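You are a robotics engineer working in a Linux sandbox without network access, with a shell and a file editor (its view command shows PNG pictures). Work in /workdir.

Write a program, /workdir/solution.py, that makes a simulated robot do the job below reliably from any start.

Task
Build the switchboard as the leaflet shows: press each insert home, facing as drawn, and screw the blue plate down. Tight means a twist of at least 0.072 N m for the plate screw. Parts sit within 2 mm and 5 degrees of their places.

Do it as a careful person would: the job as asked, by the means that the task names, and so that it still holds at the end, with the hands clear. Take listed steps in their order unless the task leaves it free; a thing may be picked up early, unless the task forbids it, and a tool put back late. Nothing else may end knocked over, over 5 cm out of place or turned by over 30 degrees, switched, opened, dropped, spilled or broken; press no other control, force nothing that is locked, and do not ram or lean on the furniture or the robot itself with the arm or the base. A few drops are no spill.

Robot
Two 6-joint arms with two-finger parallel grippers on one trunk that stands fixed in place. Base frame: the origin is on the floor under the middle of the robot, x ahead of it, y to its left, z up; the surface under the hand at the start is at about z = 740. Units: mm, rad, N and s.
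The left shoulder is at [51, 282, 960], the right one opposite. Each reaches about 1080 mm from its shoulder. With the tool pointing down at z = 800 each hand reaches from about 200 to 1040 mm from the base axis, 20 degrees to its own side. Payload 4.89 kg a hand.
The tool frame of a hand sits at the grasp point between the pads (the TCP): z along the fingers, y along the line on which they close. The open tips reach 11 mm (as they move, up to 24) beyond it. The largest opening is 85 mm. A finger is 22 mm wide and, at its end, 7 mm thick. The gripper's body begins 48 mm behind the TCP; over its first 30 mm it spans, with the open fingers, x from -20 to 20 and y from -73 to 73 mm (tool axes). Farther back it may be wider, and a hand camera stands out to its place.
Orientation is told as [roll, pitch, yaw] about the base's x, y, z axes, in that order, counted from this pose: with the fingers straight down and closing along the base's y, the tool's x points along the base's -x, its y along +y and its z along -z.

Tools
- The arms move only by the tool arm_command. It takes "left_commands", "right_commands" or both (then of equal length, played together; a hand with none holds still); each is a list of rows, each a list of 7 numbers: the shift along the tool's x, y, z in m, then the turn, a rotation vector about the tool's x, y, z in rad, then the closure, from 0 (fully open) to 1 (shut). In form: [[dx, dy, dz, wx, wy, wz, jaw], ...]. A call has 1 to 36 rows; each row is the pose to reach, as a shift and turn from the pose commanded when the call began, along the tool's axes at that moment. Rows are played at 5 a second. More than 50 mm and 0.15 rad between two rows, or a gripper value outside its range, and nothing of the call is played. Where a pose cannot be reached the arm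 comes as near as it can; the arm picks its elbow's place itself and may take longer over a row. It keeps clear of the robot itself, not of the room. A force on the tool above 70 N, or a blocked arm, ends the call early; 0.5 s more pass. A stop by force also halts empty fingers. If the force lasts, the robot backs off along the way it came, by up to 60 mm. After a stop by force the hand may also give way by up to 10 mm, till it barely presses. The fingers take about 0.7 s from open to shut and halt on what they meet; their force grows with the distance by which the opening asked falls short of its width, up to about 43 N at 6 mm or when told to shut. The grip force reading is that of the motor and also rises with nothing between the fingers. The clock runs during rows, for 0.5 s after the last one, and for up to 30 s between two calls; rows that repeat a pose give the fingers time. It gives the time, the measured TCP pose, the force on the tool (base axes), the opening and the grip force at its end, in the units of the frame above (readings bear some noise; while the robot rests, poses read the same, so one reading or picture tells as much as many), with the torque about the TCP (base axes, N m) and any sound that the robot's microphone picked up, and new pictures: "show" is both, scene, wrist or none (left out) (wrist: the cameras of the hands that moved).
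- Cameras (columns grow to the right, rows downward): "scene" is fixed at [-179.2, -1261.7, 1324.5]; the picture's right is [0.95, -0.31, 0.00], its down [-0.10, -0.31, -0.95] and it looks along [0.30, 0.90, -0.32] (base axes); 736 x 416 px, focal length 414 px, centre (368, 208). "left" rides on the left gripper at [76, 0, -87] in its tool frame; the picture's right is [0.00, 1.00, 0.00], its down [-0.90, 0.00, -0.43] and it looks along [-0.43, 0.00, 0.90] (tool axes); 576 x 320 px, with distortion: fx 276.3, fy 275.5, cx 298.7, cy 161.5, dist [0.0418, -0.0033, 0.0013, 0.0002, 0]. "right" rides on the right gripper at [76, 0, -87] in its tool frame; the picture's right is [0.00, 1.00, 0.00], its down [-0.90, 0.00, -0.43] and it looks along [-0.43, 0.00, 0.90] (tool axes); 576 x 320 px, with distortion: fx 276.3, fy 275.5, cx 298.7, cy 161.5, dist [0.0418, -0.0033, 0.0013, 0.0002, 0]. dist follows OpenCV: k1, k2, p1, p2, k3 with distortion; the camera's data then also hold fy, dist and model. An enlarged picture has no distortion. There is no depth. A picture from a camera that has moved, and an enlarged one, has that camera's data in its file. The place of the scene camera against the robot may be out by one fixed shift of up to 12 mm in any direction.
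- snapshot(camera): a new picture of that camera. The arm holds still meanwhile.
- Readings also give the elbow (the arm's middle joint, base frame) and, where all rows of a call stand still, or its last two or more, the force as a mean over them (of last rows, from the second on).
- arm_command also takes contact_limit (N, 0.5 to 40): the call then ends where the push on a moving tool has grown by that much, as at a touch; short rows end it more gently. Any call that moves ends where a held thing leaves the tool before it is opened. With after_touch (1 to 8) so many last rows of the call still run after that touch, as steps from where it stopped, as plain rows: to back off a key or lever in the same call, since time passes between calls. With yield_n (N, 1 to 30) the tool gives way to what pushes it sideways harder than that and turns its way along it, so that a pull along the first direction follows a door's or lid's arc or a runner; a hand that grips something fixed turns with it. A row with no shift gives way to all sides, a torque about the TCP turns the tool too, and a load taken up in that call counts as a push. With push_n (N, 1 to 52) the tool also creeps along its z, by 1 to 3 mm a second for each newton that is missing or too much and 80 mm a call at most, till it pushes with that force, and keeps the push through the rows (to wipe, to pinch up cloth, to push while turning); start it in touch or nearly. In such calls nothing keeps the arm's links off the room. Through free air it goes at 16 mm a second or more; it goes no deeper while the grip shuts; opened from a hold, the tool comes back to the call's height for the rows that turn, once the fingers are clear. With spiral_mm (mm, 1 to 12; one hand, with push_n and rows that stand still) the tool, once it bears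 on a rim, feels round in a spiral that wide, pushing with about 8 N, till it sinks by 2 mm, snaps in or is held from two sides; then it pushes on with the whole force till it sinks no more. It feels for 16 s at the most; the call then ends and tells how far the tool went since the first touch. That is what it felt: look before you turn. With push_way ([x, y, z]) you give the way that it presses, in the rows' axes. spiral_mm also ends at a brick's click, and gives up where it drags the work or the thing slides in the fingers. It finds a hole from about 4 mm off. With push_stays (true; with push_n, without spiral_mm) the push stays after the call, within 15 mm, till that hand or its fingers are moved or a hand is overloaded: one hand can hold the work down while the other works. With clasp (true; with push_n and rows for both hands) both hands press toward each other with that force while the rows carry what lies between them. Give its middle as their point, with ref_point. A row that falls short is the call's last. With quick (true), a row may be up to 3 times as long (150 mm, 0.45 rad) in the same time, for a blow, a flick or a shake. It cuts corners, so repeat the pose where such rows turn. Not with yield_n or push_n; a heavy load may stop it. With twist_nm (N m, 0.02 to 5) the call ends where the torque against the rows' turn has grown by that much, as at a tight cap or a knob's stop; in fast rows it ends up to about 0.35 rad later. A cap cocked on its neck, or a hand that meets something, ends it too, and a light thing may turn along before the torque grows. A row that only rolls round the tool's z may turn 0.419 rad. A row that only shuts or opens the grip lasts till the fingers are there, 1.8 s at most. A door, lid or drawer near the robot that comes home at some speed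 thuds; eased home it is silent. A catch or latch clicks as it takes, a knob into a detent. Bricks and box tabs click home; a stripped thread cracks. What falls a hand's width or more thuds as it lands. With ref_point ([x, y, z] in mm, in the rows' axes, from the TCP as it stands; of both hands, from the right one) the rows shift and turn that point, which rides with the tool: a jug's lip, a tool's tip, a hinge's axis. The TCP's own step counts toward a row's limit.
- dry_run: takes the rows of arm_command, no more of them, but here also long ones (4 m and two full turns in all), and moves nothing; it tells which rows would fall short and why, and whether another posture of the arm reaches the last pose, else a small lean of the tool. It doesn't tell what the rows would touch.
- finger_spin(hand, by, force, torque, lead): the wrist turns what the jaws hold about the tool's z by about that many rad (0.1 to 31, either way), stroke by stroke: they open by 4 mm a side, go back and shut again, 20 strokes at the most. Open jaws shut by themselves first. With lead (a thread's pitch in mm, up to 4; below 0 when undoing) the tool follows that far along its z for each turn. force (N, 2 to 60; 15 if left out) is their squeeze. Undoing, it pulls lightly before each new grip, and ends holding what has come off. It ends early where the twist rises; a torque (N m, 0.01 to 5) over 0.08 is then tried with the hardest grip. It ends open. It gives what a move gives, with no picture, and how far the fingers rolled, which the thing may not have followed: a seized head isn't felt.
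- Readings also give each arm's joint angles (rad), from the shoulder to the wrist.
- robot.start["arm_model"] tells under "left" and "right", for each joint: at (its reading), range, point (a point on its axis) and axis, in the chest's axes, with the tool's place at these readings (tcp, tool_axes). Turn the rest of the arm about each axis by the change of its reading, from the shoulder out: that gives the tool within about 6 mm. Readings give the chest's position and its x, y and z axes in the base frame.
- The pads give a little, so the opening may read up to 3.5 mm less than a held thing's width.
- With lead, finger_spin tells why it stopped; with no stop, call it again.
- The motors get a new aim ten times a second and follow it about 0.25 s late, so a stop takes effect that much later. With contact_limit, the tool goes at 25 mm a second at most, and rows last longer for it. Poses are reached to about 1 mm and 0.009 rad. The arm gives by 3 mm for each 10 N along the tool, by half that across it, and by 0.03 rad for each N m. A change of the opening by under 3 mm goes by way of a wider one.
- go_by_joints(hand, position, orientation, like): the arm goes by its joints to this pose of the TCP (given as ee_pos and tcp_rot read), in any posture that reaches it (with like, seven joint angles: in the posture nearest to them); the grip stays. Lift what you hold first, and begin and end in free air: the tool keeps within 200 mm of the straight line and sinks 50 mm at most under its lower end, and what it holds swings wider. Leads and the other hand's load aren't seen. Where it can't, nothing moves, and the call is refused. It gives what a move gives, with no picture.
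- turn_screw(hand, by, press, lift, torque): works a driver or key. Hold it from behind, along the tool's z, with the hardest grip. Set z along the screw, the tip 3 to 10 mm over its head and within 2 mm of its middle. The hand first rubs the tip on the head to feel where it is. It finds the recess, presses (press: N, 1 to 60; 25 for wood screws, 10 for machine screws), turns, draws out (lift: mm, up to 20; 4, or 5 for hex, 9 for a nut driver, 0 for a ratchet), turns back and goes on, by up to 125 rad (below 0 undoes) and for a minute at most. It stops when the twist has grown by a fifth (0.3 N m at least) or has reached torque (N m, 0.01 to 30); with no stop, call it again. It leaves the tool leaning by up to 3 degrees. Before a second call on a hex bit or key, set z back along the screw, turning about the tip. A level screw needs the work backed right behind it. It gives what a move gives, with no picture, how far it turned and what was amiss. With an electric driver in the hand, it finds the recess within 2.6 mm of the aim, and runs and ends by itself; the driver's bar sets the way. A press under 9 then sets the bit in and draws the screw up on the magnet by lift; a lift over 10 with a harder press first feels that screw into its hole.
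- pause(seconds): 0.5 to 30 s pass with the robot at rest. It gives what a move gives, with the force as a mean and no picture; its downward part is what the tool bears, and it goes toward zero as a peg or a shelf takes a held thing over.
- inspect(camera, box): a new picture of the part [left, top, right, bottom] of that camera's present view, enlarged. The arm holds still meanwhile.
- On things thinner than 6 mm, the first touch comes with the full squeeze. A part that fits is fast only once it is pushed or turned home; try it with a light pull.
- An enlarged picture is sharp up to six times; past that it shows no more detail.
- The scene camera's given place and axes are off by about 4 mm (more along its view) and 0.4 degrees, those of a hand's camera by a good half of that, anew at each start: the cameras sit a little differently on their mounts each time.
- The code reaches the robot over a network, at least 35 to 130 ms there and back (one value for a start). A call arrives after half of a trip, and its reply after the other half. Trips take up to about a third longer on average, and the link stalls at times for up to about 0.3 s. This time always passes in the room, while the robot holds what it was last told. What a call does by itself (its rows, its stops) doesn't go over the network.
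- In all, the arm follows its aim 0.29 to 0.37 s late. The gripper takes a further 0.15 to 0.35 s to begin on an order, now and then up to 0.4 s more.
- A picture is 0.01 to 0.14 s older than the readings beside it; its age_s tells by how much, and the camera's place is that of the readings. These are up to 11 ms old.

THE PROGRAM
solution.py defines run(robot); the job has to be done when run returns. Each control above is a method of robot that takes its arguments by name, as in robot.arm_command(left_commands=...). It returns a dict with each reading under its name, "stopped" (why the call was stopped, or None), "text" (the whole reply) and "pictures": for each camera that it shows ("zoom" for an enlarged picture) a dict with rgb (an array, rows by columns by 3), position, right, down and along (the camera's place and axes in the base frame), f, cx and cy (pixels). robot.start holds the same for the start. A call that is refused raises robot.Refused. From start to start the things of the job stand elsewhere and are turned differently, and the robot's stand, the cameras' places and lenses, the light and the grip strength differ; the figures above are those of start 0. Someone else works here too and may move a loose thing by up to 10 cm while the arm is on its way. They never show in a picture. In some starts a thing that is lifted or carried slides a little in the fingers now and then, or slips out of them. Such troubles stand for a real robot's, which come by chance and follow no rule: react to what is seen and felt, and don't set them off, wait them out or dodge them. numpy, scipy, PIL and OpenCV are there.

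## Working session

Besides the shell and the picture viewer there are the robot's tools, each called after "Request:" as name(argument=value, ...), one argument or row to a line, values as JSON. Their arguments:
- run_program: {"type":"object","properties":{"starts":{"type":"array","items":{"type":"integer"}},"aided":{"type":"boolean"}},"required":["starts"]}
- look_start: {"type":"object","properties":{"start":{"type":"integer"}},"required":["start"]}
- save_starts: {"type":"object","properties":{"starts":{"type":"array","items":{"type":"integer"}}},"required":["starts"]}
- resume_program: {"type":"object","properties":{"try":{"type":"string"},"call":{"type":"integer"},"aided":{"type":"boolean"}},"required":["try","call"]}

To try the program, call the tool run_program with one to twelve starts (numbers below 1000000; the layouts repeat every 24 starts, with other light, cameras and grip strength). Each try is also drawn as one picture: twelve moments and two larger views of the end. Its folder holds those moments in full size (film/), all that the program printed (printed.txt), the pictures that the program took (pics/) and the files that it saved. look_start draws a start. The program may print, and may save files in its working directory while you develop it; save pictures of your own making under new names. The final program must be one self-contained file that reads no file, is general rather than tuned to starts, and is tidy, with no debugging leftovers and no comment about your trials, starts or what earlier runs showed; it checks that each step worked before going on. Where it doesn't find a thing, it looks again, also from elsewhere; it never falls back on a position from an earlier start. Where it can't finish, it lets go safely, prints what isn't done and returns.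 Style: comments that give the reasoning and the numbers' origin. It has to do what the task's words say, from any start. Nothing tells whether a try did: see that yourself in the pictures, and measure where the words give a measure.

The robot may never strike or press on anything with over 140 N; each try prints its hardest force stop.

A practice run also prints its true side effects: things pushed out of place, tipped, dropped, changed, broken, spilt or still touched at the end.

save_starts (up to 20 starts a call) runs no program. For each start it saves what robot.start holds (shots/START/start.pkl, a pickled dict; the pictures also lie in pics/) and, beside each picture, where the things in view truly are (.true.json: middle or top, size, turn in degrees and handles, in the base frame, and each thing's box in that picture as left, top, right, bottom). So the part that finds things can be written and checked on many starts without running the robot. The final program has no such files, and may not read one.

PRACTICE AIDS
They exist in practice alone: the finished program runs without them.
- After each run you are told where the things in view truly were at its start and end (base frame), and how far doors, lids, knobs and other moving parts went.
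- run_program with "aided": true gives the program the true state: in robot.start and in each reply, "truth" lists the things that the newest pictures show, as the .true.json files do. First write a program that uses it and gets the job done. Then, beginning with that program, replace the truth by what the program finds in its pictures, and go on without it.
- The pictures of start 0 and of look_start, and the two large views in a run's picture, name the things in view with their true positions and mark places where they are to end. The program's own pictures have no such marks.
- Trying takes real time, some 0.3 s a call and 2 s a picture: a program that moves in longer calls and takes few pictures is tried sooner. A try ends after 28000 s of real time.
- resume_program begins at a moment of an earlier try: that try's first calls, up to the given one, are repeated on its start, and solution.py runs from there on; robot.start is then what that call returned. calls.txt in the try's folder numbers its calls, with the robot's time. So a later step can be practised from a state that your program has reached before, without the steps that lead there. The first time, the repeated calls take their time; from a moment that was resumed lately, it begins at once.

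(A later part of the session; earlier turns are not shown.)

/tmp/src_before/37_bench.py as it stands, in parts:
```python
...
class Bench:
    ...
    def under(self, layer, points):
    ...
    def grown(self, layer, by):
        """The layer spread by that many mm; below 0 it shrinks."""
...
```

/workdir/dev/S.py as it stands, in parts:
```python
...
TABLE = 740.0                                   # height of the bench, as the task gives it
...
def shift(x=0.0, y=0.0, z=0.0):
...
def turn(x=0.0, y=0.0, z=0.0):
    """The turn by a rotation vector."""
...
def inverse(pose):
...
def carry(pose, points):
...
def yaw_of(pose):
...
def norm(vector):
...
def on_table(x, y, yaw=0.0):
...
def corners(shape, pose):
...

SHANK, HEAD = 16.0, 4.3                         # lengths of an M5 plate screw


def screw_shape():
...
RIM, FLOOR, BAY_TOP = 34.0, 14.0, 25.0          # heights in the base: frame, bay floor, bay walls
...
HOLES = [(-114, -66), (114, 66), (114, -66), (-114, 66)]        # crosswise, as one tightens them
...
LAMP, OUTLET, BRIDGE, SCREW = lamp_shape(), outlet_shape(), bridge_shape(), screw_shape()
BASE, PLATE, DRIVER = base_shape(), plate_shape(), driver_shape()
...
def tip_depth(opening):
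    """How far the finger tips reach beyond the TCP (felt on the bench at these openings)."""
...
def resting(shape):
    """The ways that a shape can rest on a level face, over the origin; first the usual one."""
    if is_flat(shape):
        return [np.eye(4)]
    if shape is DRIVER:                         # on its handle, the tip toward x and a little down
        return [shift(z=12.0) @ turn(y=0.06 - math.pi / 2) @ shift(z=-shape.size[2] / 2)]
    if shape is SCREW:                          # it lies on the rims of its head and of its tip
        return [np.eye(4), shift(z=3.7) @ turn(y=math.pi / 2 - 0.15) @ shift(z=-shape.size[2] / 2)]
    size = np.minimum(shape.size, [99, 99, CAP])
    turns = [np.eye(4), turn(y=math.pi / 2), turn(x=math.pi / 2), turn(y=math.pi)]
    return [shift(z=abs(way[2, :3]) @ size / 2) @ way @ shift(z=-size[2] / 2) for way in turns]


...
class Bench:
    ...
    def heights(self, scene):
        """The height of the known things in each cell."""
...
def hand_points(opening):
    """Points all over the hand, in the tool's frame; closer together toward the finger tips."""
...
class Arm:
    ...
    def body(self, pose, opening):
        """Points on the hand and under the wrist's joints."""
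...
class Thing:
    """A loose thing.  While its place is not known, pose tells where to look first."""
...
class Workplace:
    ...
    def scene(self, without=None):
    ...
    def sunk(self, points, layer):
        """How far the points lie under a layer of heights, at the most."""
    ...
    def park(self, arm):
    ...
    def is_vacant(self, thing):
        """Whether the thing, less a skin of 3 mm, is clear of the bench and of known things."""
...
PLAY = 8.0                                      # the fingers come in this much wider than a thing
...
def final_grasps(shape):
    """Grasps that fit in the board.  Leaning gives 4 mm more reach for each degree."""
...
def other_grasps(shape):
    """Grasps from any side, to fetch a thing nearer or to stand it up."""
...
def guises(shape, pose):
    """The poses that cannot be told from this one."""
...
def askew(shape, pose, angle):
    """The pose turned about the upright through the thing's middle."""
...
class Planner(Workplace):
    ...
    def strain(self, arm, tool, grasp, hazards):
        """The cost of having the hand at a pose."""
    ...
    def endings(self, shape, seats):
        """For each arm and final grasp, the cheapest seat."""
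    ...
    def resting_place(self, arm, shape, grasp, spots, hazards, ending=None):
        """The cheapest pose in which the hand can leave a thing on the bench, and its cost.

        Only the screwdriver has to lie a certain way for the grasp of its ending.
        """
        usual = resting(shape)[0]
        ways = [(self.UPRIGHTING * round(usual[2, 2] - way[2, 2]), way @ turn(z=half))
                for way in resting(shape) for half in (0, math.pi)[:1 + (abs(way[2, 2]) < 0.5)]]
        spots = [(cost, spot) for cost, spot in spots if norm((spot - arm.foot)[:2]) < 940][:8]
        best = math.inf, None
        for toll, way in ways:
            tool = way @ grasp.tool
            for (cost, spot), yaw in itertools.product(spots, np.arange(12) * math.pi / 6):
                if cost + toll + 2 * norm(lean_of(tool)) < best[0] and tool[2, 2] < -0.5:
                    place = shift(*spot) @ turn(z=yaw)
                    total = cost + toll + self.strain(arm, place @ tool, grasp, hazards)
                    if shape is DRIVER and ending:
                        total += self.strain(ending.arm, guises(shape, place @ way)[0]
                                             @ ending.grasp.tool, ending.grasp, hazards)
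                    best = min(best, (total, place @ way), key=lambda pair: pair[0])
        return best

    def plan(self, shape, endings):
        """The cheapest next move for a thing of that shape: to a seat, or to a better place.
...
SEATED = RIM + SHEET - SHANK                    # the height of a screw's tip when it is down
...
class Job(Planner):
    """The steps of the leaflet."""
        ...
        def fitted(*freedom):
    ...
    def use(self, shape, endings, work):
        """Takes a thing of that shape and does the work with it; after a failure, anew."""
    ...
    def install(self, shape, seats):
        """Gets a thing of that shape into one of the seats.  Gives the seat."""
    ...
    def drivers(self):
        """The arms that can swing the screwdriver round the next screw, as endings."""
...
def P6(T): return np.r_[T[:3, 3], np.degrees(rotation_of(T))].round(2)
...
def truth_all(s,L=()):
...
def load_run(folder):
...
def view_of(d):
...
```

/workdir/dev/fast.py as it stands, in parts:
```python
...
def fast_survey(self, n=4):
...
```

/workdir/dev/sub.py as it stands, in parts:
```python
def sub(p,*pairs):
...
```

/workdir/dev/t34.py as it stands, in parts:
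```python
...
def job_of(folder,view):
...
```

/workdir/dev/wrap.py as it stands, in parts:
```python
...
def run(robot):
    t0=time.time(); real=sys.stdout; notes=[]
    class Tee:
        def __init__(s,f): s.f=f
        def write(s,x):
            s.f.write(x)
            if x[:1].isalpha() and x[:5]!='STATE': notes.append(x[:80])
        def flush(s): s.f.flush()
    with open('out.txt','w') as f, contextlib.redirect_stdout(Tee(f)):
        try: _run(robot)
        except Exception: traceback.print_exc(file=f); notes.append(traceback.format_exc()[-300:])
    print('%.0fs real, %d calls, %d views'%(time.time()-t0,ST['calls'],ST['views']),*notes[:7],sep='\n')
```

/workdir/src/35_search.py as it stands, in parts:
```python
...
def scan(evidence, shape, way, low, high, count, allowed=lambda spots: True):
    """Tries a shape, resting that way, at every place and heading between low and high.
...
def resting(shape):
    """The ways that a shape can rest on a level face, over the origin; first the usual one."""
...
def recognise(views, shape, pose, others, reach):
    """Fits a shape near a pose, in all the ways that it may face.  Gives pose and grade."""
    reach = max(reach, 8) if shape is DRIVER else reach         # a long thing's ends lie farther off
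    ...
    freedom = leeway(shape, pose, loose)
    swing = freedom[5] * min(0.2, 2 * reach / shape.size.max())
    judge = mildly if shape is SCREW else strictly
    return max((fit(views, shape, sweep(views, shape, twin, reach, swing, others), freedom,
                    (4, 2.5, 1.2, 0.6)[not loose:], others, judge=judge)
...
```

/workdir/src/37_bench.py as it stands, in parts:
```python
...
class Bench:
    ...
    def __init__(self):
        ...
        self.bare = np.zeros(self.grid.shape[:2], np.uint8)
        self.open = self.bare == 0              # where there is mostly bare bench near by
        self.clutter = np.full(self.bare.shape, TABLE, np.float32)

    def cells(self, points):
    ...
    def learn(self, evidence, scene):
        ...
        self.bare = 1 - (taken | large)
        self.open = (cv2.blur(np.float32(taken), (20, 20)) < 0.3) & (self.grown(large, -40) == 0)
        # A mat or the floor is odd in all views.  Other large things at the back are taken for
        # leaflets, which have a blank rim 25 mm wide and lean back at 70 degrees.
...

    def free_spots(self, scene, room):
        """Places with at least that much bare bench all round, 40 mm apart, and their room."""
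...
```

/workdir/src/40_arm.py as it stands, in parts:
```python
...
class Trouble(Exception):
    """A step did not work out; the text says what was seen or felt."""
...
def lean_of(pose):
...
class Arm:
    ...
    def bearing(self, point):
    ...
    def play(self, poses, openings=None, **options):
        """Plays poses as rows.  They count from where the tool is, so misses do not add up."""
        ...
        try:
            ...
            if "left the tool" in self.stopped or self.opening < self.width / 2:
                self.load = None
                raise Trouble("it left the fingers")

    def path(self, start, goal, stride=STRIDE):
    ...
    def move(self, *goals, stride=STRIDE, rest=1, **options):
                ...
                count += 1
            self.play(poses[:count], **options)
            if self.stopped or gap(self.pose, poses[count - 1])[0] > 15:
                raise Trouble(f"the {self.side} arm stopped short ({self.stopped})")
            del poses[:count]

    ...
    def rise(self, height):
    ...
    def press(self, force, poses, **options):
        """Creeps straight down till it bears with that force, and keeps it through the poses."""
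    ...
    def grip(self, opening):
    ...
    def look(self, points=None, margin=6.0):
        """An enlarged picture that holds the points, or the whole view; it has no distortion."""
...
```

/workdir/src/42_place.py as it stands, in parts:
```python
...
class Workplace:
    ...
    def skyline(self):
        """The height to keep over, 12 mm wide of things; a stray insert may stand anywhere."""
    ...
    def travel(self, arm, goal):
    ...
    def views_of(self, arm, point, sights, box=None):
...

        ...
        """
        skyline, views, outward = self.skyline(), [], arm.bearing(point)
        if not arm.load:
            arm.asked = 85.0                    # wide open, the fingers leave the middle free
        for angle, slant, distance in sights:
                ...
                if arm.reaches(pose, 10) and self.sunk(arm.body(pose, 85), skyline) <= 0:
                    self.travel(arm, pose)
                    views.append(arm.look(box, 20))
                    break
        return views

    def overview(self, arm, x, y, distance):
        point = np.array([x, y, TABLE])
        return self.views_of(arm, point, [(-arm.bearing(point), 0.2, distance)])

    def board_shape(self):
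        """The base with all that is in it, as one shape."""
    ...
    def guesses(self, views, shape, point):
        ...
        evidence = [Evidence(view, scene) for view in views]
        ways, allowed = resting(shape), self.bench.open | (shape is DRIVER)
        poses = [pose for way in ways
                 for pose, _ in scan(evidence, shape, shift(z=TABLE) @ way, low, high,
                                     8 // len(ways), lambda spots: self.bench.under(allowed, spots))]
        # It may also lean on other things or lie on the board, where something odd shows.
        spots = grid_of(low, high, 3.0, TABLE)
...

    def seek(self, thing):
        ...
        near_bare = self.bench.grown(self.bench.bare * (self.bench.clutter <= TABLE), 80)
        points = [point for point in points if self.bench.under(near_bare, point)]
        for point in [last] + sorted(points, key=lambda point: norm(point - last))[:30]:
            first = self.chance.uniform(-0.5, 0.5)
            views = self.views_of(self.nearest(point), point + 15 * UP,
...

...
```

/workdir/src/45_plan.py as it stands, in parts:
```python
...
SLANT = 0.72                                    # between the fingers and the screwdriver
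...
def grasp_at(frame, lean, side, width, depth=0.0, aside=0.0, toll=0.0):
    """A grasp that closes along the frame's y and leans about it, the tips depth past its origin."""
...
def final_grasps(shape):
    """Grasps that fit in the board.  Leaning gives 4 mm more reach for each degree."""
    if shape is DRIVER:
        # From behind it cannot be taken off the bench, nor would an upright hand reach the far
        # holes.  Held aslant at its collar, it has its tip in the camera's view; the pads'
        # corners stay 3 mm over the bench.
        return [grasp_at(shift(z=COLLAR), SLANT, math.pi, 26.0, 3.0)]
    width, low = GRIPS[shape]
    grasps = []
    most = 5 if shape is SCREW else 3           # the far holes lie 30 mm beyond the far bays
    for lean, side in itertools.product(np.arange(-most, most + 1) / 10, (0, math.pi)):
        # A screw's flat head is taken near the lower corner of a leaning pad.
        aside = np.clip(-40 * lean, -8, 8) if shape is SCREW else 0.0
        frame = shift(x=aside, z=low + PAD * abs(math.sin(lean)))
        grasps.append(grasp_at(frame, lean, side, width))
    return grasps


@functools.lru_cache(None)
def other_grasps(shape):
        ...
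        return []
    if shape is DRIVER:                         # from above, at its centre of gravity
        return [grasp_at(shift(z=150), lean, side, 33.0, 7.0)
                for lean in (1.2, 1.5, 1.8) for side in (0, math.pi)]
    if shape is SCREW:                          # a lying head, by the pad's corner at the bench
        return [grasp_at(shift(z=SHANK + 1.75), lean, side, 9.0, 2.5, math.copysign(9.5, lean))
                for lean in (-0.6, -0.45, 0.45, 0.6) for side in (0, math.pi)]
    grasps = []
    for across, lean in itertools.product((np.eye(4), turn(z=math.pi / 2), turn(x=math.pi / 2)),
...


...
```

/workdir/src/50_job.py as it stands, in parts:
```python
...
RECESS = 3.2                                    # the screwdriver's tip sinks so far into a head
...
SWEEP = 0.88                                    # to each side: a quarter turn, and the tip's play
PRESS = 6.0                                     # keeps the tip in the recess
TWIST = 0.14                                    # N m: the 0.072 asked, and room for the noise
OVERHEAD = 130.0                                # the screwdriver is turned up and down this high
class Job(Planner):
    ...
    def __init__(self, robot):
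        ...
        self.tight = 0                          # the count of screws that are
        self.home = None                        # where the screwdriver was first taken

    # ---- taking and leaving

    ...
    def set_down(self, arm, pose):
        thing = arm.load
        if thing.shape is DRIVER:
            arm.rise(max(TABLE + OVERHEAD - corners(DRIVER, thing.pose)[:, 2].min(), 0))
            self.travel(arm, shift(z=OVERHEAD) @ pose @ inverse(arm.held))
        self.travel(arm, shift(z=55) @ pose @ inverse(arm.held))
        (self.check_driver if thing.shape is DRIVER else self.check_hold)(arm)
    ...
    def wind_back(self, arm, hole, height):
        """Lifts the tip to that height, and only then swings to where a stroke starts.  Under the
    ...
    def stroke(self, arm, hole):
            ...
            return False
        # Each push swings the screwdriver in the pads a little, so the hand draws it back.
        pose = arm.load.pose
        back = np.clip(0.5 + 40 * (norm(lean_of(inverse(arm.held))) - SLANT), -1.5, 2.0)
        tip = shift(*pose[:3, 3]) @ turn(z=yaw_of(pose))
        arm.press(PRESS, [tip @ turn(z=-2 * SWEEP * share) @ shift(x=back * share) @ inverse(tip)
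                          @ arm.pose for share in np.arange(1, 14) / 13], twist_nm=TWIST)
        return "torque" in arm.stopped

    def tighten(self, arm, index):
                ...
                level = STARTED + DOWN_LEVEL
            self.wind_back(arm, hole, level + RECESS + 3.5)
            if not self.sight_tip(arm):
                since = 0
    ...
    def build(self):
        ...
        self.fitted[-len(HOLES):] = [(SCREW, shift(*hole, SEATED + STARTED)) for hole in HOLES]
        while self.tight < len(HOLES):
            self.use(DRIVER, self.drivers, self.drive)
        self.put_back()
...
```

```bash
cd /workdir; cp -r src src_034; cat > dev/e50.py <<'E'
import sys; sys.path.insert(0,'dev')
from sub import sub
sub('src/40_arm.py',
'''                self.load = None
                raise Trouble("it left the fingers")
''',
'''                load, self.load = self.load, None
                self.grip(0)
                if self.opening > 2:            # the fingers have caught a thinner part of it
                    self.load, self.width = load, self.opening
                raise Trouble(f"it slipped {'in' if self.load else 'out of'} the fingers")
''',
'''            self.play(poses[:count], **options)
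            if self.stopped or''',
'''            self.play(poses[:count], **options)
            if "left the tool" in self.stopped:         # what had slipped still hung on till here
                continue
            if self.stopped or''')
sub('src/37_bench.py',
'''        self.open = self.bare == 0              # where there is mostly bare bench near by
''',
'''        self.open = self.bare == 0              # where there is mostly bare bench near by
        self.aside = self.bare == 0             # where there is no large thing, or only its rim
''',
'''        self.open = (cv2.blur(np.float32(taken), (20, 20)) < 0.3) & (self.grown(large, -40) == 0)
''',
'''        self.aside = self.grown(large, -40) == 0
        self.open = self.aside & (cv2.blur(np.float32(taken), (20, 20)) < 0.3)
''',
'''    def free_spots(self''',
'''    def may_hold(self, shape):
        """Where to look for a shape.  Print and clutter have many specks that pass for screws;
        a larger thing that was missed at first is itself on the map, as clutter."""
        return self.open if shape is SCREW else self.aside | (shape in (PLATE, DRIVER))

    def free_spots(self''')
sub('src/42_place.py',
'''        skyline, views, outward = self.skyline(), [], arm.bearing(point)
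        if not arm.load:
''',
'''        skyline, views, outward, laden = self.skyline(), [], arm.bearing(point), bool(arm.load)
        if not laden:
''',
'''                    self.travel(arm, pose)
                    views.append(arm.look(box, 20))
                    break
''',
'''                    try:
                        self.travel(arm, pose)
                        views.append(arm.look(box, 20))
                    except Trouble as trouble:
                        if laden:
                            raise
                        print(f"While looking round: {trouble}.")
                        self.busy.rise(40)
                    break
''',
'''        ways, allowed = resting(shape), self.bench.open | (shape is DRIVER)
        poses = [pose for way in ways
                 for pose, _ in scan(evidence, shape, shift(z=TABLE) @ way, low, high,
                                     8 // len(ways), lambda spots: self.bench.under(allowed, spots))]
''',
'''        ways = resting(shape)
        allowed = functools.partial(self.bench.under, self.bench.may_hold(shape))
        poses = [pose for way in ways for pose, _ in
                 scan(evidence, shape, shift(z=TABLE) @ way, low, high, 8 // len(ways), allowed)]
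''',
'''        points = [point for point in points if self.bench.under(near_bare, point)]
        for point in [last] + sorted(points, key=lambda point: norm(point - last))[:30]:
''',
'''        points = sorted((point for point in points if self.bench.under(near_bare, point)),
                        key=lambda point: norm(point - last))
        for point in [last, *points[1:9], last, *points[1:30]]:         # each time from other sides
''')
sub('src/35_search.py',
'''    judge = mildly if shape is SCREW else strictly
''',
'''    judge = mildly if shape in (SCREW, BRIDGE) else strictly    # no other part has their outline
''')
sub('src/45_plan.py',
'''    if shape is DRIVER:                         # from above, at its centre of gravity
        return [grasp_at(shift(z=150), lean, side, 33.0, 7.0)
                for lean in (1.2, 1.5, 1.8) for side in (0, math.pi)]
    if shape is SCREW:                          # a lying head, by the pad's corner at the bench
        return [grasp_at(shift(z=SHANK + 1.75), lean, side, 9.0, 2.5, math.copysign(9.5, lean))
                for lean in (-0.6, -0.45, 0.45, 0.6) for side in (0, math.pi)]
''',
'''    if shape is DRIVER:
        # From above, best at its centre of gravity.  Against a wall there is room for a finger
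        # only beside the collar or the shaft, with the hand rolled away.
        return [grasp_at(shift(z=place) @ turn(z=roll), lean, side, width, 7.0 - 7 * abs(roll),
                         toll=0.01 * (150 - place))
                for place, width in ((150, 33.0), (115, 26.0), (88, 5.8), (60, 5.8))
                for lean, roll in ((1.2, 0), (1.5, 0), (1.8, 0), (1.5, -0.35), (1.5, 0.35))
                for side in (0, math.pi)]
    if shape is SCREW:
        # A lying head, by the pad's corner at the bench; in a tight place, by both of its ends.
        ends = shift(z=SCREW.size[2] / 2) @ turn(x=math.pi / 2)
        return [grasp for side in (0, math.pi) for grasp in (
            *(grasp_at(shift(z=SHANK + 1.75), lean, side, 9.0, 2.5, math.copysign(9.5, lean))
              for lean in (-0.6, -0.45, 0.45, 0.6)),
            *(grasp_at(ends, 0, side, SCREW.size[2], 1.5, aside) for aside in (-8, 0, 8)))]
''')
sub('src/50_job.py',
'''        if thing.shape is DRIVER:
            arm.rise(max(TABLE + OVERHEAD - corners(DRIVER, thing.pose)[:, 2].min(), 0))
            self.travel(arm, shift(z=OVERHEAD) @ pose @ inverse(arm.held))
''',
'''        if thing.shape is DRIVER:               # it is turned down over its place, not the board
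            arm.rise(max(TABLE + OVERHEAD - corners(DRIVER, thing.pose)[:, 2].min(), 0))
            above = shift(z=OVERHEAD) @ pose @ inverse(arm.held)
            self.travel(arm, shift(*(above - arm.pose)[:2, 3]) @ arm.pose)
            self.travel(arm, above)
''',
'''        self.home = None                        # where the screwdriver was first taken
''',
'''        self.home = None                        # where the screwdriver was first taken
        self.stand = None                       # the base's pose before the first stroke
''',
'''        # Each push swings the screwdriver in the pads a little, so the hand draws it back.
        pose = arm.load.pose
        back = np.clip(0.5 + 40 * (norm(lean_of(inverse(arm.held))) - SLANT), -1.5, 2.0)
        tip = shift(*pose[:3, 3]) @ turn(z=yaw_of(pose))
        arm.press(PRESS, [tip @ turn(z=-2 * SWEEP * share) @ shift(x=back * share) @ inverse(tip)
                          @ arm.pose for share in np.arange(1, 14) / 13], twist_nm=TWIST)
''',
'''        # Each push swings the screwdriver in the pads a little, so the hand draws it back.  That
        # may drag the board along, so the hand also leans toward where the board first stood.
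        pose = arm.load.pose
        back = np.clip(0.5 + 40 * (norm(lean_of(inverse(arm.held))) - SLANT), -1.5, 2.0)
        homeward = np.clip(0.08 * (self.stand - self.base)[:2, 3], -1.2, 1.2)
        tip = shift(*pose[:3, 3]) @ turn(z=yaw_of(pose))
        arm.press(PRESS, [shift(*homeward * share) @ tip @ turn(z=-2 * SWEEP * share)
                          @ shift(x=back * share) @ inverse(tip) @ arm.pose
                          for share in np.arange(1, 14) / 13], twist_nm=TWIST)
''',
'''            self.wind_back(arm, hole, level + RECESS + 3.5)
''',
'''            if arm.opening < arm.width - 2:     # its axis has passed the edge of the pads
                raise Trouble("it is working out of the fingers")
            self.wind_back(arm, hole, level + RECESS + 3.5)
''',
'''        while self.tight < len(HOLES):
''',
'''        self.stand = self.base
        while self.tight < len(HOLES):
''')
E
python3 dev/e50.py && sed -i 's/^    while self.tight < len(HOLES):/    self.stand = self.base\n&/' dev/xh.py && dev/mk.sh dev/wrap.py; cat dev/t34.py; cat dev/dbg.py | head -60
```

```text
import sys; sys.path.insert(0,'dev')
from S import *
class R: pass
def job_of(folder,view):
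    r=R(); r.start=pickle.load(open('shots/%d/start.pkl'%(int(folder.split('start')[1])%24),'rb')); j=Job(r)
    b=np.load('runs/%s/bench.npz'%folder); j.bench.bare,j.bench.open,j.bench.clutter=b['bare'],b['open'],b['clutter']
    j.base=view.scene[0][1]; j.loose=[Thing(s,p) for s,p in view.scene[1:]]
    return j
if __name__=='__main__':
  C=[('032_start28',[146,147,148],(581,-400)),('032_start33',[186,187,188],(712,-392)),('032_start33',[289,290,291],(710,-395)),('031_start5',[105,106,107],(800,80)),('031_start5',[108,109,110],(800,80))]
  RR={}
  for f,ns,p in C:
    if f not in RR: RR={f:load_run('runs/'+f)}
    W=[view_of(RR[f][n]) for n in ns]; j=job_of(f,W[-1]); t0=time.time()
    G=j.guesses(W,DRIVER,np.array([*p,TABLE]))
    print(f,ns,'%.0fs'%(time.time()-t0),[np.r_[g[:3,3],math.degrees(yaw_of(g))].round() for g in G[:3]])
    if G:
        j.home=guises(DRIVER,G[0])[0]; th=Thing(DRIVER,G[0]); j.loose.append(th); j.mishaps=[j.arms[0].pose]
        t0=time.time(); p=j.plan(DRIVER,j.drivers()); print('   plan',p.cost,p.arm.side,p.seat is not None,p.skew,p.grasp.width,'%.0fs'%(time.time()-t0))
        for g in final_grasps(DRIVER)+other_grasps(DRIVER)[2:4]:
            h=j.homing(p.arm,g); print('   home %.2f'%h.cost,gap(h.seat,j.home))
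        print('   rest',j.resting_place(p.arm,DRIVER,final_grasps(DRIVER)[0],j.spots_for(th,p.arm),j.hazards(th))[0])


# ---- dev helpers
import pickle, time
np.set_printoptions(suppress=True, precision=2, linewidth=200)
def draw(view, shape, pose, others=(), s=2, reach=1.0, im=None):
    if im is None: im = cv2.resize(view.rgb.astype(np.uint8), None, fx=s, fy=s, interpolation=cv2.INTER_CUBIC)
    e = Edges(view, shape, pose, others).match(reach)
    for a, b, w in zip(e.at, e.found, e.weight):
        if w > 0.1: cv2.circle(im, tuple(np.round((b + 0.5) * s - 0.5).astype(int)), 1, (255, 0, 0), -1)
        cv2.circle(im, tuple(np.round((a + 0.5) * s - 0.5).astype(int)), 1, (0, 255, 0), -1)
    return im
NAMES = {'wooden switchboard base': BASE, 'blue face plate': PLATE, 'three pin socket': SOCKET, 'iron regulator': REGULATOR, 'fuse base': FUSE_BASE, 'red main switch': MAIN_SWITCH, 'cream switch': SWITCH, 'green pilot lamp': LAMP, 'black charging outlet': OUTLET, 'white fuse bridge': BRIDGE, 'plate screw': SCREW, 'DRV': DRIVER}
def true_things(T): return [(NAMES[t['name']], on_table(*t['centre'][:2], math.radians(t['yaw']))) for t in T if t['name'] in NAMES]
def P6(T): return np.r_[T[:3, 3], np.degrees(rotation_of(T))].round(2)
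def load_view(d, opening=None):
    v = View.__new__(View); v.rgb = d['rgb'].astype(np.float32); v.height, v.width = v.rgb.shape[:2]
    v.f, v.centre, v.stated, v.camera, v.tool = d['f'], d['centre'], d['stated'], d['camera'], d['tool']
    w = d.get('opening', 85) if opening is None else opening
    v.blinds = [(finger_shape(w), v.tool)] if v.tool is not None else []
    return v
def truth_of(s):
    import json
    return true_things(json.load(open('/workdir/shots/%d/pics/000_left.true.json'%(s%24)))['things'])
def truth_all(s,L=()):
    import json; T={}
    for c in 'left','right','scene':
        for t in json.load(open('/workdir/shots/%d/pics/000_%s.true.json'%(s%24,c)))['things']: T[t['name'],tuple(t['centre'])]=t
    for n,d in L:
        if n=='survey':
            for t in d['truth']: T[t['name'],tuple(t['centre'])]=t
    return true_things(T.values())

BY={s.name:s for s in NAMES.values()}
def load_run(folder):
    V=[]
    with open(folder+'/views.pkl','rb') as f:
        while True:
            try: d=pickle.load(f)
            except Exception: break
            V.append(d)
    return V
def view_of(d):
    v=load_view(dict(d,rgb=cv2.imdecode(d['jpg'],1))); v.scene=[(BY[n],p) for n,p in d['scene']]; v.n=d['n']; return v
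```

```bash
cd /workdir; cat > dev/t42.py <<'E'
import sys; sys.path.insert(0,'dev')
from t34 import *
V=load_run('runs/034_start67'); d=[v for v in V if any(n=='screwdriver' for n,_ in v['scene'])][-1]; v=view_of(d)
j=job_of('034_start67',v); sc=v.scene
j.fitted=[(s,inverse(j.base)@p) for s,p in sc[1:] if s is not DRIVER]; th=Thing(DRIVER,[p for s,p in sc if s is DRIVER][0]); j.loose=[th]; j.tight=2
print(d['n'],P6(inverse(j.base)@th.pose), carry(inverse(j.base)@th.pose,[[0,0,0],[0,0,150]]))
def rep(shape,ends):
    t0=time.time()
    try: p=j.plan(shape,ends)
    except Trouble as e: print('  ',e); return
    tool=askew(shape,p.pose,p.skew)@p.grasp.tool; pts=p.arm.body(tool,p.grasp.width+PLAY)
    print('   cost %.1f %s direct=%s w%.1f at z%.0f roll %.2f lean %.2f sunk %.1f  %.0fs'%(p.cost,p.arm.side,p.seat is not None,p.grasp.width,carry(p.grasp.tool,[0,0,tip_depth(p.grasp.width)])[2],tool[2,1],norm(lean_of(tool)),j.sunk(pts,j.bench.heights(j.scene(p.thing))),time.time()-t0))
rep(DRIVER,j.drivers())
lie=resting(DRIVER)[0]
for x,y,a in (0,-91,0),(0,91,math.pi),(139,0,math.pi/2),(60,-91,0),(-60,-91,0),(0,-100,0.12),(0,-100,-0.12):
    th.pose=on_table(*carry(j.base,[x,y,0])[:2],yaw_of(j.base)+a)@lie; print(x,y,a,j.is_vacant(th)); rep(DRIVER,j.drivers())
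j.fitted=j.fitted[:-4]; ends=j.endings(SCREW,[shift(x,y,SEATED) for x,y in HOLES]); th=Thing(SCREW,None); j.loose=[th]; lie=resting(SCREW)[1]
for x,y,z,a in (0,-150,0,0),(0,-150,0,1),(0,-150,0,2),(0,-150,0,3),(0,-150,0,4.5),(0,-79,0,0),(0,-85,0,1.57),(0,-85,0,-1.57),(0,-90,0,0.7),(0,-66,37,0),(0,66,37,0),(0,-66,37,1.3),(112,0,37,1.5),(90,0,37,0),(0,7,42,0):
    th.pose=shift(z=z)@on_table(*carry(j.base,[x,y,0])[:2],yaw_of(j.base)+a)@lie; print(x,y,z,a,j.is_vacant(th)); rep(SCREW,ends)
E
python3 dev/t42.py
```

```text
401 [ 186.82 -108.86    5.97  -55.18  -72.84  -59.01] [[ 186.82 -108.86    5.97]
 [ 146.28   35.21   16.04]]
   cost 6.5 right direct=False w5.8 at z88 roll 0.00 lean 0.00 sunk -3.6  4s
0 -91 0 True
   cost 13.7 right direct=False w5.8 at z88 roll -0.34 lean 0.35 sunk -1.0  3s
0 91 3.141592653589793 True
   cost 13.4 right direct=False w5.8 at z60 roll 0.00 lean 0.01 sunk -1.6  7s
139 0 1.5707963267948966 True
   cost 13.0 right direct=False w5.8 at z60 roll 0.00 lean 0.01 sunk -1.6  3s
60 -91 0 True
   cost 16.3 right direct=False w33.0 at z147 roll -0.00 lean 0.31 sunk -4.4  6s
-60 -91 0 True
   cost 13.0 right direct=False w5.8 at z60 roll -0.00 lean 0.01 sunk -1.6  5s
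0 -100 0.12 True
   cost 9.0 right direct=False w5.8 at z85 roll -0.00 lean 0.31 sunk 0.2  6s
0 -100 -0.12 True
   cost 6.9 right direct=False w5.8 at z88 roll -0.00 lean 0.01 sunk -3.3  3s
0 -150 0 0 True
   cost 5.3 right direct=False w9.0 at z10 roll 0.00 lean 0.82 sunk -1.3  4s
0 -150 0 1 True
   cost 5.1 right direct=False w9.0 at z10 roll 0.00 lean 0.82 sunk -1.2  4s
0 -150 0 2 True
   cost 5.1 right direct=False w9.0 at z10 roll 0.00 lean 0.82 sunk -1.3  4s
0 -150 0 3 True
   cost 5.1 right direct=False w9.0 at z10 roll 0.00 lean 0.82 sunk -1.3  4s
0 -150 0 4.5 True
   cost 5.2 right direct=False w9.0 at z10 roll 0.00 lean 0.82 sunk -1.3  4s
0 -79 0 0 True
   cost 102.6 right direct=False w9.0 at z10 roll 0.49 lean 0.92 sunk 31.0  6s
0 -85 0 1.57 True
   cost 104.5 right direct=False w9.0 at z10 roll 0.00 lean 0.82 sunk 32.8  7s
0 -85 0 -1.57 True
   cost 5.9 right direct=False w9.0 at z11 roll 0.00 lean 0.97 sunk -1.5  4s
0 -90 0 0.7 True
   cost 89.7 right direct=False w9.0 at z10 roll 0.49 lean 0.92 sunk 26.5  6s
0 -66 37 0 True
   cost 12.7 right direct=False w9.0 at z11 roll 0.26 lean 0.99 sunk 2.2  6s
0 66 37 0 True
   cost 12.5 right direct=False w9.0 at z11 roll 0.26 lean 0.99 sunk 2.2  7s
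0 -66 37 1.3 True
   cost 13.4 right direct=False w9.0 at z10 roll 0.26 lean 0.85 sunk 2.4  6s
112 0 37 1.5 True
   cost 9.6 right direct=False w9.0 at z10 roll 0.00 lean 0.82 sunk 0.5  5s
90 0 37 0 True
   cost 20.3 right direct=False w9.0 at z11 roll 0.00 lean 0.97 sunk 4.9  7s
0 7 42 0 True
   cost 11.1 right direct=False w9.0 at z11 roll 0.00 lean 0.97 sunk 1.9  7s
```

```bash
cd /workdir; cat > dev/e51.py <<'E'
import sys; sys.path.insert(0,'dev')
from sub import sub
sub('src/45_plan.py',
'''        ends = shift(z=SCREW.size[2] / 2) @ turn(x=math.pi / 2)
        return [grasp for side in (0, math.pi) for grasp in (
            *(grasp_at(shift(z=SHANK + 1.75), lean, side, 9.0, 2.5, math.copysign(9.5, lean))
              for lean in (-0.6, -0.45, 0.45, 0.6)),
            *(grasp_at(ends, 0, side, SCREW.size[2], 1.5, aside) for aside in (-8, 0, 8)))]
''',
'''        ends = shift(z=SCREW.size[2] / 2) @ turn(z=math.pi / 2) @ turn(x=math.pi / 2 - SAG)
        return ([grasp_at(shift(z=SHANK + 1.75), lean, side, 9.0, 2.5, 9.5)
                 for lean in (0.45, 0.6) for side in (0, math.pi)]
                + [grasp_at(ends, 0, side, SCREW.size[2], 2.5, aside)
                   for aside in (-8, 0, 8) for side in (0, math.pi)])
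''',
'''        Only the screwdriver has to lie a certain way for the grasp of its ending.
''',
'''        The screwdriver and a lying screw are next taken aslant, which needs reach and room.
''',
'''        best = math.inf, None
        for toll, way in ways:
''',
'''        best = math.inf, None
        onward = {DRIVER: final_grasps(DRIVER), SCREW: other_grasps(SCREW)[:4]}.get(shape)
        for toll, way in ways:
''',
'''                    if shape is DRIVER and ending:
                        total += self.strain(ending.arm, guises(shape, place @ way)[0]
                                             @ ending.grasp.tool, ending.grasp, hazards)
''',
'''                    if ending and onward and way[2, 2] < 0.5:
                        total += min(self.strain(ending.arm, place @ way @ then.tool, then, hazards)
                                     for then in onward)
''')
sub('src/20_shapes.py','''SHANK, HEAD = 16.0, 4.3                         # lengths of an M5 plate screw
''','''SHANK, HEAD = 16.0, 4.3                         # lengths of an M5 plate screw
SAG = 0.15                                      # its slope when it lies on its head's rim
''')
sub('src/35_search.py','''    if shape is SCREW:                          # it lies on the rims of its head and of its tip
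        return [np.eye(4), shift(z=3.7) @ turn(y=math.pi / 2 - 0.15) @ shift(z=-shape.size[2] / 2)]''',
'''    if shape is SCREW:
        return [np.eye(4), shift(z=3.7) @ turn(y=math.pi / 2 - SAG) @ shift(z=-shape.size[2] / 2)]''')
E
python3 dev/e51.py; dev/mk.sh dev/wrap.py; python3 - <<'E'
import sys; sys.path.insert(0,'/workdir/dev')
from S import *
w=resting(SCREW)[1]@turn(z=math.pi)
for g in other_grasps(SCREW):
    t=w@g.tool; print(t[:3,2],t[:3,1],carry(t,hand_points(round(g.width+8)))[:,2].min().round(1))
E
sed -i 's/^for x,y,a in (0,-91,0).*/for x,y,a in (0,-91,0),:/' dev/t42.py; python3 dev/t42.py
```

```text
[-0.83 -0.   -0.56] [-0. -1.  0.] -18.7
[-0.83 -0.   -0.56] [ 0.  1. -0.] 1.5
[-0.73 -0.   -0.68] [-0. -1.  0.] 1.0
[-0.73 -0.   -0.68] [ 0.  1. -0.] 1.3
[-0. -0. -1.] [ 1. -0.  0.] 1.1
[-0. -0. -1.] [-1.  0. -0.] 1.1
[-0. -0. -1.] [ 1. -0.  0.] 1.1
[-0. -0. -1.] [-1.  0. -0.] 1.1
[-0. -0. -1.] [ 1. -0.  0.] 1.1
[-0. -0. -1.] [-1.  0. -0.] 1.1
401 [ 186.82 -108.86    5.97  -55.18  -72.84  -59.01] [[ 186.82 -108.86    5.97]
 [ 146.28   35.21   16.04]]
   cost 6.5 right direct=False w5.8 at z88 roll 0.00 lean 0.00 sunk -3.6  5s
0 -91 0 True
   cost 13.7 right direct=False w5.8 at z88 roll -0.34 lean 0.35 sunk -1.0  4s
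0 -150 0 0 True
   cost 5.3 right direct=False w9.0 at z10 roll -0.00 lean 0.82 sunk -1.3  13s
0 -150 0 1 True
   cost 5.1 right direct=False w9.0 at z10 roll -0.00 lean 0.82 sunk -1.2  9s
0 -150 0 2 True
   cost 5.1 right direct=False w9.0 at z10 roll -0.00 lean 0.82 sunk -1.3  9s
0 -150 0 3 True
   cost 5.1 right direct=False w9.0 at z10 roll -0.00 lean 0.82 sunk -1.3  8s
0 -150 0 4.5 True
   cost 5.2 right direct=False w9.0 at z10 roll -0.00 lean 0.82 sunk -1.3  9s
0 -79 0 0 True
   cost 102.6 right direct=False w9.0 at z10 roll 0.49 lean 0.92 sunk 31.0  5s
0 -85 0 1.57 True
   cost 104.5 right direct=False w9.0 at z10 roll -0.00 lean 0.82 sunk 32.8  4s
0 -85 0 -1.57 True
   cost 5.9 right direct=False w9.0 at z11 roll -0.00 lean 0.97 sunk -1.5  3s
0 -90 0 0.7 True
   cost 20.5 right direct=False w20.3 at z10 roll -0.00 lean 0.00 sunk -1.1  9s
0 -66 37 0 True
   cost 11.1 right direct=False w20.3 at z10 roll -0.00 lean 0.00 sunk -1.7  14s
0 66 37 0 True
   cost 11.2 right direct=False w20.3 at z10 roll -0.00 lean 0.00 sunk -1.7  12s
0 -66 37 1.3 True
   cost 13.4 right direct=False w9.0 at z10 roll 0.26 lean 0.85 sunk 2.4  5s
112 0 37 1.5 True
   cost 9.6 right direct=False w9.0 at z10 roll -0.00 lean 0.82 sunk 0.5  15s
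90 0 37 0 True
   cost 20.3 right direct=False w9.0 at z11 roll 0.00 lean 0.97 sunk 4.9  5s
0 7 42 0 True
   cost 11.1 right direct=False w9.0 at z11 roll 0.00 lean 0.97 sunk 1.9  10s
```

```bash
cd /workdir; sed -i 's/for aside in (-8, 0, 8) for side/for aside in (-10, 0, 10) for side/' src/45_plan.py; cat > dev/sh.py <<'E'

# ---- dev: drop a screw several times near the board, then put it in
import copy
def _build(self):
    self.park(self.arms[1]); fast_survey(self, 4)
    arm = self.arms[0]; robot = arm.robot
    self.install(PLATE, [shift(z=RIM)])
    screws = sorted((t for t in self.loose if t.shape is SCREW), key=lambda t: norm((t.pose - self.base)[:2, 3]))
    other = copy.copy(SCREW)
    for t in screws[1:]: t.shape = other
    holes = sorted(HOLES, key=lambda h: norm((carry(self.base, [*h, 0]) - arm.foot)[:2]))[:2]
    free = [shift(x, y, SEATED) for x, y in holes]
    rng = np.random.default_rng(int(abs(robot.start['left_ee_pos'][0]) * 10))
    def drop(arm, seat):
        p = carry(self.base, [rng.uniform(-190, 190), rng.uniform(-60, 130), RIM + rng.uniform(30, 60)])
        goal = shift(*p - arm.load.pose[:3, 3]) @ arm.pose
        self.travel(arm, goal); print('DROP at', carry(inverse(self.base), arm.load.pose[:3, 3]))
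        arm.load = None; arm.grip(20); arm.rise(40)
    for k in range(3):
        self.use(SCREW, lambda: self.endings(SCREW, free), drop)
    self.install(SCREW, free)
    print('DONE')
Job.build=_build
E
sed -i "s/print('%.0fs real, %d calls, %d views'%(time.time()-t0,/print('%.0fs real, %.0fs cpu, %d calls, %d views'%(time.time()-t0,time.process_time(),/" dev/wrap.py; dev/mk.sh dev/fast.py dev/sh.py dev/wrap.py; python3 - <<'E'
import sys; sys.path.insert(0,'/workdir/dev')
from S import *
for s in range(24):
    T=truth_all(s); b=[p for n,p in T if n is BASE]
    print(s,b[0][:2,3].round() if b else None,end='; ')
E
```

```text
0 [ 752. -128.]; 1 [ 592. -133.]; 2 [789.  -3.]; 3 [842. -77.]; 4 [582. -95.]; 5 [805. -52.]; 6 [ 784. -143.]; 7 [ 820. -154.]; 8 [ 685. -190.]; 9 [758.  -5.]; 10 [ 727. -125.]; 11 [822. -34.]; 12 [798. -90.]; 13 [ 713. -236.]; 14 [ 874. -199.]; 15 [743. -17.]; 16 [829. -56.]; 17 [ 807. -100.]; 18 [795. -76.]; 19 [570.  30.]; 20 [ 905. -203.]; 21 [708. -53.]; 22 [ 840. -107.]; 23 [ 761. -198.]; 
```

Request:
run_program(
  starts=[1,4,8,21,10],
)

```text
start 1: the program ran to its end; ended at 2969 s after 1081 calls; force stops 0; side effects: none; picture: runs/035_start1/film.png
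truly, at the start (base frame, mm): wooden switchboard base middle [592.0, -133.0, 757.0], turned -91.0 degrees; blue face plate middle [543.0, -389.0, 746.0], turned 1.0 degrees; three pin socket middle [682.0, 158.0, 755.0], turned -177.0 degrees; three pin socket middle [609.0, 305.0, 755.0], turned -45.0 degrees; three pin socket middle [722.0, -217.0, 755.0], turned 103.0 degrees; iron regulator middle [799.0, 10.0, 759.0], turned -22.0 degrees; fuse base middle [664.0, 26.0, 755.0], turned -78.0 degrees; red main switch middle [550.0, 158.0, 757.0], turned 6.0 degrees; cream switch middle [909.0, 206.0, 757.0], turned -12.0 degrees; cream switch middle [841.0, 208.0, 757.0], turned 100.0 degrees; cream switch middle [575.0, 221.0, 757.0], turned -94.0 degrees; green pilot lamp middle [695.0, 230.0, 756.0], turned 152.0 degrees; black charging outlet middle [605.0, 93.0, 755.0], turned -114.0 degrees; white fuse bridge middle [855.0, 160.0, 752.0], turned 150.0 degrees; plate screw middle [598.0, -277.0, 750.0], turned -112.0 degrees; plate screw middle [512.0, 82.0, 750.0], turned -143.0 degrees
truly, at the end (base frame, mm): wooden switchboard base middle [592.0, -133.0, 757.0], turned -91.0 degrees; blue face plate middle [592.0, -133.0, 780.0], turned -91.0 degrees; three pin socket middle [682.0, 158.0, 755.0], turned -177.0 degrees; three pin socket middle [609.0, 305.0, 755.0], turned -45.0 degrees; three pin socket middle [716.0, -250.0, 755.0], turned 83.0 degrees; iron regulator middle [799.0, 10.0, 759.0], turned -22.0 degrees; fuse base middle [664.0, 26.0, 755.0], turned -78.0 degrees; red main switch middle [550.0, 158.0, 757.0], turned 6.0 degrees; cream switch middle [909.0, 206.0, 757.0], turned -12.0 degrees; cream switch middle [841.0, 208.0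, 757.0], turned 100.0 degrees; cream switch middle [575.0, 221.0, 757.0], turned -94.0 degrees; green pilot lamp middle [695.0, 230.0, 756.0], turned 152.0 degrees; black charging outlet middle [605.0, 93.0, 755.0], turned -114.0 degrees; white fuse bridge middle [855.0, 160.0, 752.0], turned 150.0 degrees; rusty cell middle [591.0, -719.0, 779.0], turned -90.0 degrees; green cell middle [591.0, -671.0, 779.0], turned -90.0 degrees
2051s real, 514s cpu, 631 calls, 452 views
The plate: it slipped out of the fingers; trying again.
DROP at
The screw: the right arm stopped short (stopped in row 10 (right hand): the forc
The screw: the right arm stopped short (stopped in row 7 (right hand): the force
The screw: it is not between the fingers; trying again.
The screw: it is not between the fingers; trying again.
Stopped: it was not found on the bench.  Not put in: screwdriver, screw, screw,

start 4: the program ran to its end; ended at 3839 s after 1360 calls; force stops 0; side effects: none; picture: runs/035_start4/film.png
truly, at the start (base frame, mm): wooden switchboard base middle [582.0, -95.0, 757.0], turned -93.0 degrees; blue face plate middle [589.0, -313.0, 746.0], turned 0.0 degrees; three pin socket middle [716.0, 106.0, 755.0], turned 170.0 degrees; three pin socket middle [487.0, 231.0, 755.0], turned -123.0 degrees; three pin socket middle [780.0, 293.0, 755.0], turned -162.0 degrees; iron regulator middle [445.0, 325.0, 759.0], turned 127.0 degrees; fuse base middle [711.0, -56.0, 755.0], turned 127.0 degrees; cream switch middle [390.0, -254.0, 757.0], turned 4.0 degrees; cream switch middle [650.0, 83.0, 757.0], turned -131.0 degrees; green pilot lamp middle [543.0, 309.0, 756.0], turned 149.0 degrees; black charging outlet middle [588.0, 197.0, 755.0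], turned 12.0 degrees; white fuse bridge middle [494.0, 141.0, 752.0], turned -122.0 degrees; plate screw middle [578.0, 137.0, 750.0], turned -165.0 degrees; cross screwdriver middle [536.0, -466.0, 755.0], turned 7.0 degrees; yellow phone middle [480.0, 465.0, 748.0], turned -178.0 degrees; headset middle [635.0, 490.0, 748.0], turned -6.0 degrees
truly, at the end (base frame, mm): wooden switchboard base middle [582.0, -95.0, 757.0], turned -93.0 degrees; blue face plate middle [581.0, -97.0, 780.0], turned -93.0 degrees; three pin socket middle [716.0, 106.0, 755.0], turned 170.0 degrees; three pin socket middle [487.0, 231.0, 755.0], turned -123.0 degrees; three pin socket middle [780.0, 293.0, 755.0], turned -162.0 degrees; iron regulator middle [445.0, 325.0, 759.0], turned 127.0 degrees; fuse base middle [711.0, -56.0, 755.0], turned 127.0 degrees; red main switch middle [394.0, 244.0, 757.0], turned -29.0 degrees; cream switch middle [390.0, -254.0, 757.0], turned 4.0 degrees; cream switch middle [389.0, 66.0, 757.0], turned 122.0 degrees; cream switch middle [577.0, 50.0, 757.0], turned -105.0 degrees; green pilot lamp middle [530.0, 75.0, 756.0], turned -60.0 degrees; black charging outlet middle [588.0, 197.0, 755.0], turned 12.0 degrees; white fuse bridge middle [494.0, 141.0, 752.0], turned -122.0 degrees; plate screw middle [578.0, 137.0, 750.0], turned -165.0 degrees; plate screw middle [358.0, -43.0, 750.0], turned 51.0 degrees
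2643s real, 729s cpu, 800 calls, 562 views
DROP at
The screw: the right arm stopped short (stopped in row 10 (right hand): the forc
The screw: the right arm stopped short (stopped in row 7 (right hand): the force
While getting clear: the right arm stopped short (stopped in row 8 (right hand):
While getting clear: the right arm stopped short (stopped in row 7 (right hand):
While getting clear: the right arm stopped short (stopped in row 8 (right hand):
The screw: the fingers closed to 0 mm, not 20; trying again.

start 8: the program ran to its end; ended at 1533 s after 551 calls; force stops 0; side effects: none; picture: runs/035_start8/film.png
truly, at the start (base frame, mm): wooden switchboard base middle [685.0, -190.0, 757.0], turned -91.0 degrees; blue face plate middle [645.0, -430.0, 746.0], turned 0.0 degrees; three pin socket middle [727.0, 32.0, 755.0], turned 166.0 degrees; three pin socket middle [780.0, 171.0, 755.0], turned 87.0 degrees; three pin socket middle [606.0, 291.0, 755.0], turned -4.0 degrees; iron regulator middle [597.0, 87.0, 759.0], turned 100.0 degrees; fuse base middle [622.0, 22.0, 755.0], turned 92.0 degrees; red main switch middle [838.0, 79.0, 757.0], turned 134.0 degrees; cream switch middle [878.0, 14.0, 757.0], turned -26.0 degrees; cream switch middle [929.0, 111.0, 757.0], turned -8.0 degrees; cream switch middle [641.0, 152.0, 757.0], turned -53.0 degrees; green pilot lamp middle [857.0, 278.0, 756.0], turned -91.0 degrees; black charging outlet middle [550.0, -272.0, 755.0], turned 108.0 degrees; white fuse bridge middle [493.0, 61.0, 752.0], turned -7.0 degrees; plate screw middle [579.0, -192.0, 750.0], turned 24.0 degrees; plate screw middle [790.0, 20.0, 750.0], turned 151.0 degrees
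truly, at the end (base frame, mm): wooden switchboard base middle [685.0, -190.0, 757.0], turned -91.0 degrees; blue face plate middle [684.0, -191.0, 780.0], turned -91.0 degrees; three pin socket middle [727.0, 32.0, 755.0], turned 166.0 degrees; three pin socket middle [780.0, 171.0, 755.0], turned 87.0 degrees; three pin socket middle [606.0, 291.0, 755.0], turned -4.0 degrees; iron regulator middle [597.0, 87.0, 759.0], turned 100.0 degrees; fuse base middle [622.0, 22.0, 755.0], turned 92.0 degrees; red main switch middle [838.0, 79.0, 757.0], turned 134.0 degrees; cream switch middle [878.0, 14.0, 757.0], turned -26.0 degrees; cream switch middle [929.0, 111.0, 757.0], turned -8.0 degrees; cream switch middle [641.0, 152.0, 757.0], turned -53.0 degrees; green pilot lamp middle [857.0, 278.0, 756.0], turned -91.0 degrees; black charging outlet middle [550.0, -272.0, 755.0], turned 108.0 degrees; white fuse bridge middle [493.0, 61.0, 752.0], turned -7.0 degrees; plate screw middle [768.0, -201.0, 743.0], turned -58.0 degrees; plate screw middle [791.0, -265.0, 750.0], turned 65.0 degrees
1220s real, 372s cpu, 342 calls, 211 views
DROP at
The screw: it is not where it was seen; trying again.
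The screw: it is not between the fingers; trying again.
The screw: it is not between the fingers; trying again.
The screw: it is not between the fingers; trying again.
The screw: it is not between the fingers; trying again.
The screw: it is not where it was seen; trying again.

start 21: the program ran to its end; ended at 1475 s after 539 calls; force stops 0; side effects: none; picture: runs/035_start21/film.png
truly, at the start (base frame, mm): wooden switchboard base middle [708.0, -53.0, 757.0], turned -88.0 degrees; blue face plate middle [741.0, -294.0, 746.0], turned -6.0 degrees; three pin socket middle [859.0, 438.0, 755.0], turned -141.0 degrees; three pin socket middle [785.0, 383.0, 755.0], turned 2.0 degrees; three pin socket middle [827.0, 189.0, 755.0], turned -159.0 degrees; iron regulator middle [954.0, 226.0, 759.0], turned -64.0 degrees; fuse base middle [752.0, 240.0, 755.0], turned 41.0 degrees; red main switch middle [671.0, 266.0, 757.0], turned -21.0 degrees; cream switch middle [830.0, -171.0, 757.0], turned -86.0 degrees; cream switch middle [669.0, 113.0, 757.0], turned -105.0 degrees; cream switch middle [621.0, 385.0, 757.0], turned -113.0 degrees; green pilot lamp middle [595.0, 272.0, 756.0], turned 172.0 degrees; black charging outlet middle [874.0, 19.0, 755.0], turned 163.0 degrees; white fuse bridge middle [1049.0, 240.0, 752.0], turned 34.0 degrees; plate screw middle [834.0, 68.0, 750.0], turned -43.0 degrees; plate screw middle [751.0, 158.0, 750.0], turned 55.0 degrees
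truly, at the end (base frame, mm): wooden switchboard base middle [708.0, -53.0, 757.0], turned -88.0 degrees; blue face plate middle [708.0, -53.0, 780.0], turned -88.0 degrees; three pin socket middle [785.0, 383.0, 755.0], turned 2.0 degrees; three pin socket middle [827.0, 189.0, 755.0], turned -159.0 degrees; iron regulator middle [954.0, 226.0, 759.0], turned -64.0 degrees; fuse base middle [752.0, 240.0, 755.0], turned 41.0 degrees; red main switch middle [671.0, 266.0, 757.0], turned -21.0 degrees; cream switch middle [830.0, -171.0, 757.0], turned -86.0 degrees; cream switch middle [669.0, 113.0, 757.0], turned -105.0 degrees; cream switch middle [621.0, 385.0, 757.0], turned -113.0 degrees; green pilot lamp middle [595.0, 272.0, 756.0], turned 172.0 degrees; black charging outlet middle [874.0, 19.0, 755.0], turned 163.0 degrees; white fuse bridge middle [1049.0, 240.0, 752.0], turned 34.0 degrees; plate screw middle [834.0, 68.0, 750.0], turned -43.0 degrees; plate screw middle [751.0, 158.0, 750.0], turned 55.0 degrees; plate screw middle [759.0, -93.0, 764.0], turned 147.0 degrees
1065s real, 253s cpu, 314 calls, 227 views
DROP at
Stopped: it was not found on the bench.  Not put in: screwdriver, screw.  Screws

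start 10: the program ran to its end; ended at 1597 s after 596 calls; force stops 0; side effects: none; picture: runs/035_start10/film.png
truly, at the start (base frame, mm): wooden switchboard base middle [727.0, -125.0, 757.0], turned -97.0 degrees; blue face plate middle [772.0, -373.0, 746.0], turned 7.0 degrees; three pin socket middle [565.0, 13.0, 755.0], turned -35.0 degrees; three pin socket middle [872.0, 53.0, 755.0], turned 107.0 degrees; three pin socket middle [615.0, 195.0, 755.0], turned 102.0 degrees; iron regulator middle [608.0, 122.0, 759.0], turned -165.0 degrees; fuse base middle [873.0, 281.0, 755.0], turned -109.0 degrees; red main switch middle [718.0, 87.0, 757.0], turned -22.0 degrees; cream switch middle [902.0, -187.0, 757.0], turned 84.0 degrees; cream switch middle [777.0, 142.0, 757.0], turned -147.0 degrees; cream switch middle [683.0, 252.0, 757.0], turned 76.0 degrees; green pilot lamp middle [698.0, 180.0, 756.0], turned -98.0 degrees; black charging outlet middle [786.0, 77.0, 755.0], turned 79.0 degrees; white fuse bridge middle [899.0, 137.0, 752.0], turned -147.0 degrees; plate screw middle [639.0, 58.0, 750.0], turned 110.0 degrees; plate screw middle [886.0, -131.0, 750.0], turned -104.0 degrees
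truly, at the end (base frame, mm): wooden switchboard base middle [727.0, -125.0, 757.0], turned -97.0 degrees; blue face plate middle [726.0, -125.0, 780.0], turned -97.0 degrees; three pin socket middle [565.0, 13.0, 755.0], turned -35.0 degrees; three pin socket middle [872.0, 53.0, 755.0], turned 107.0 degrees; three pin socket middle [615.0, 195.0, 755.0], turned 102.0 degrees; iron regulator middle [608.0, 122.0, 759.0], turned -165.0 degrees; fuse base middle [873.0, 281.0, 755.0], turned -109.0 degrees; red main switch middle [718.0, 87.0, 757.0], turned -22.0 degrees; cream switch middle [902.0, -187.0, 757.0], turned 84.0 degrees; cream switch middle [777.0, 142.0, 757.0], turned -147.0 degrees; cream switch middle [683.0, 252.0, 757.0], turned 76.0 degrees; green pilot lamp middle [698.0, 180.0, 756.0], turned -98.0 degrees; black charging outlet middle [786.0, 77.0, 755.0], turned 79.0 degrees; white fuse bridge middle [899.0, 137.0, 752.0], turned -147.0 degrees; plate screw middle [639.0, 58.0, 750.0], turned 110.0 degrees; plate screw middle [886.0, -131.0, 750.0], turned -104.0 degrees
1129s real, 247s cpu, 345 calls, 253 views
DROP at
Stopped: it was not found on the bench.  Not put in: screwdriver, screw, screw,
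```

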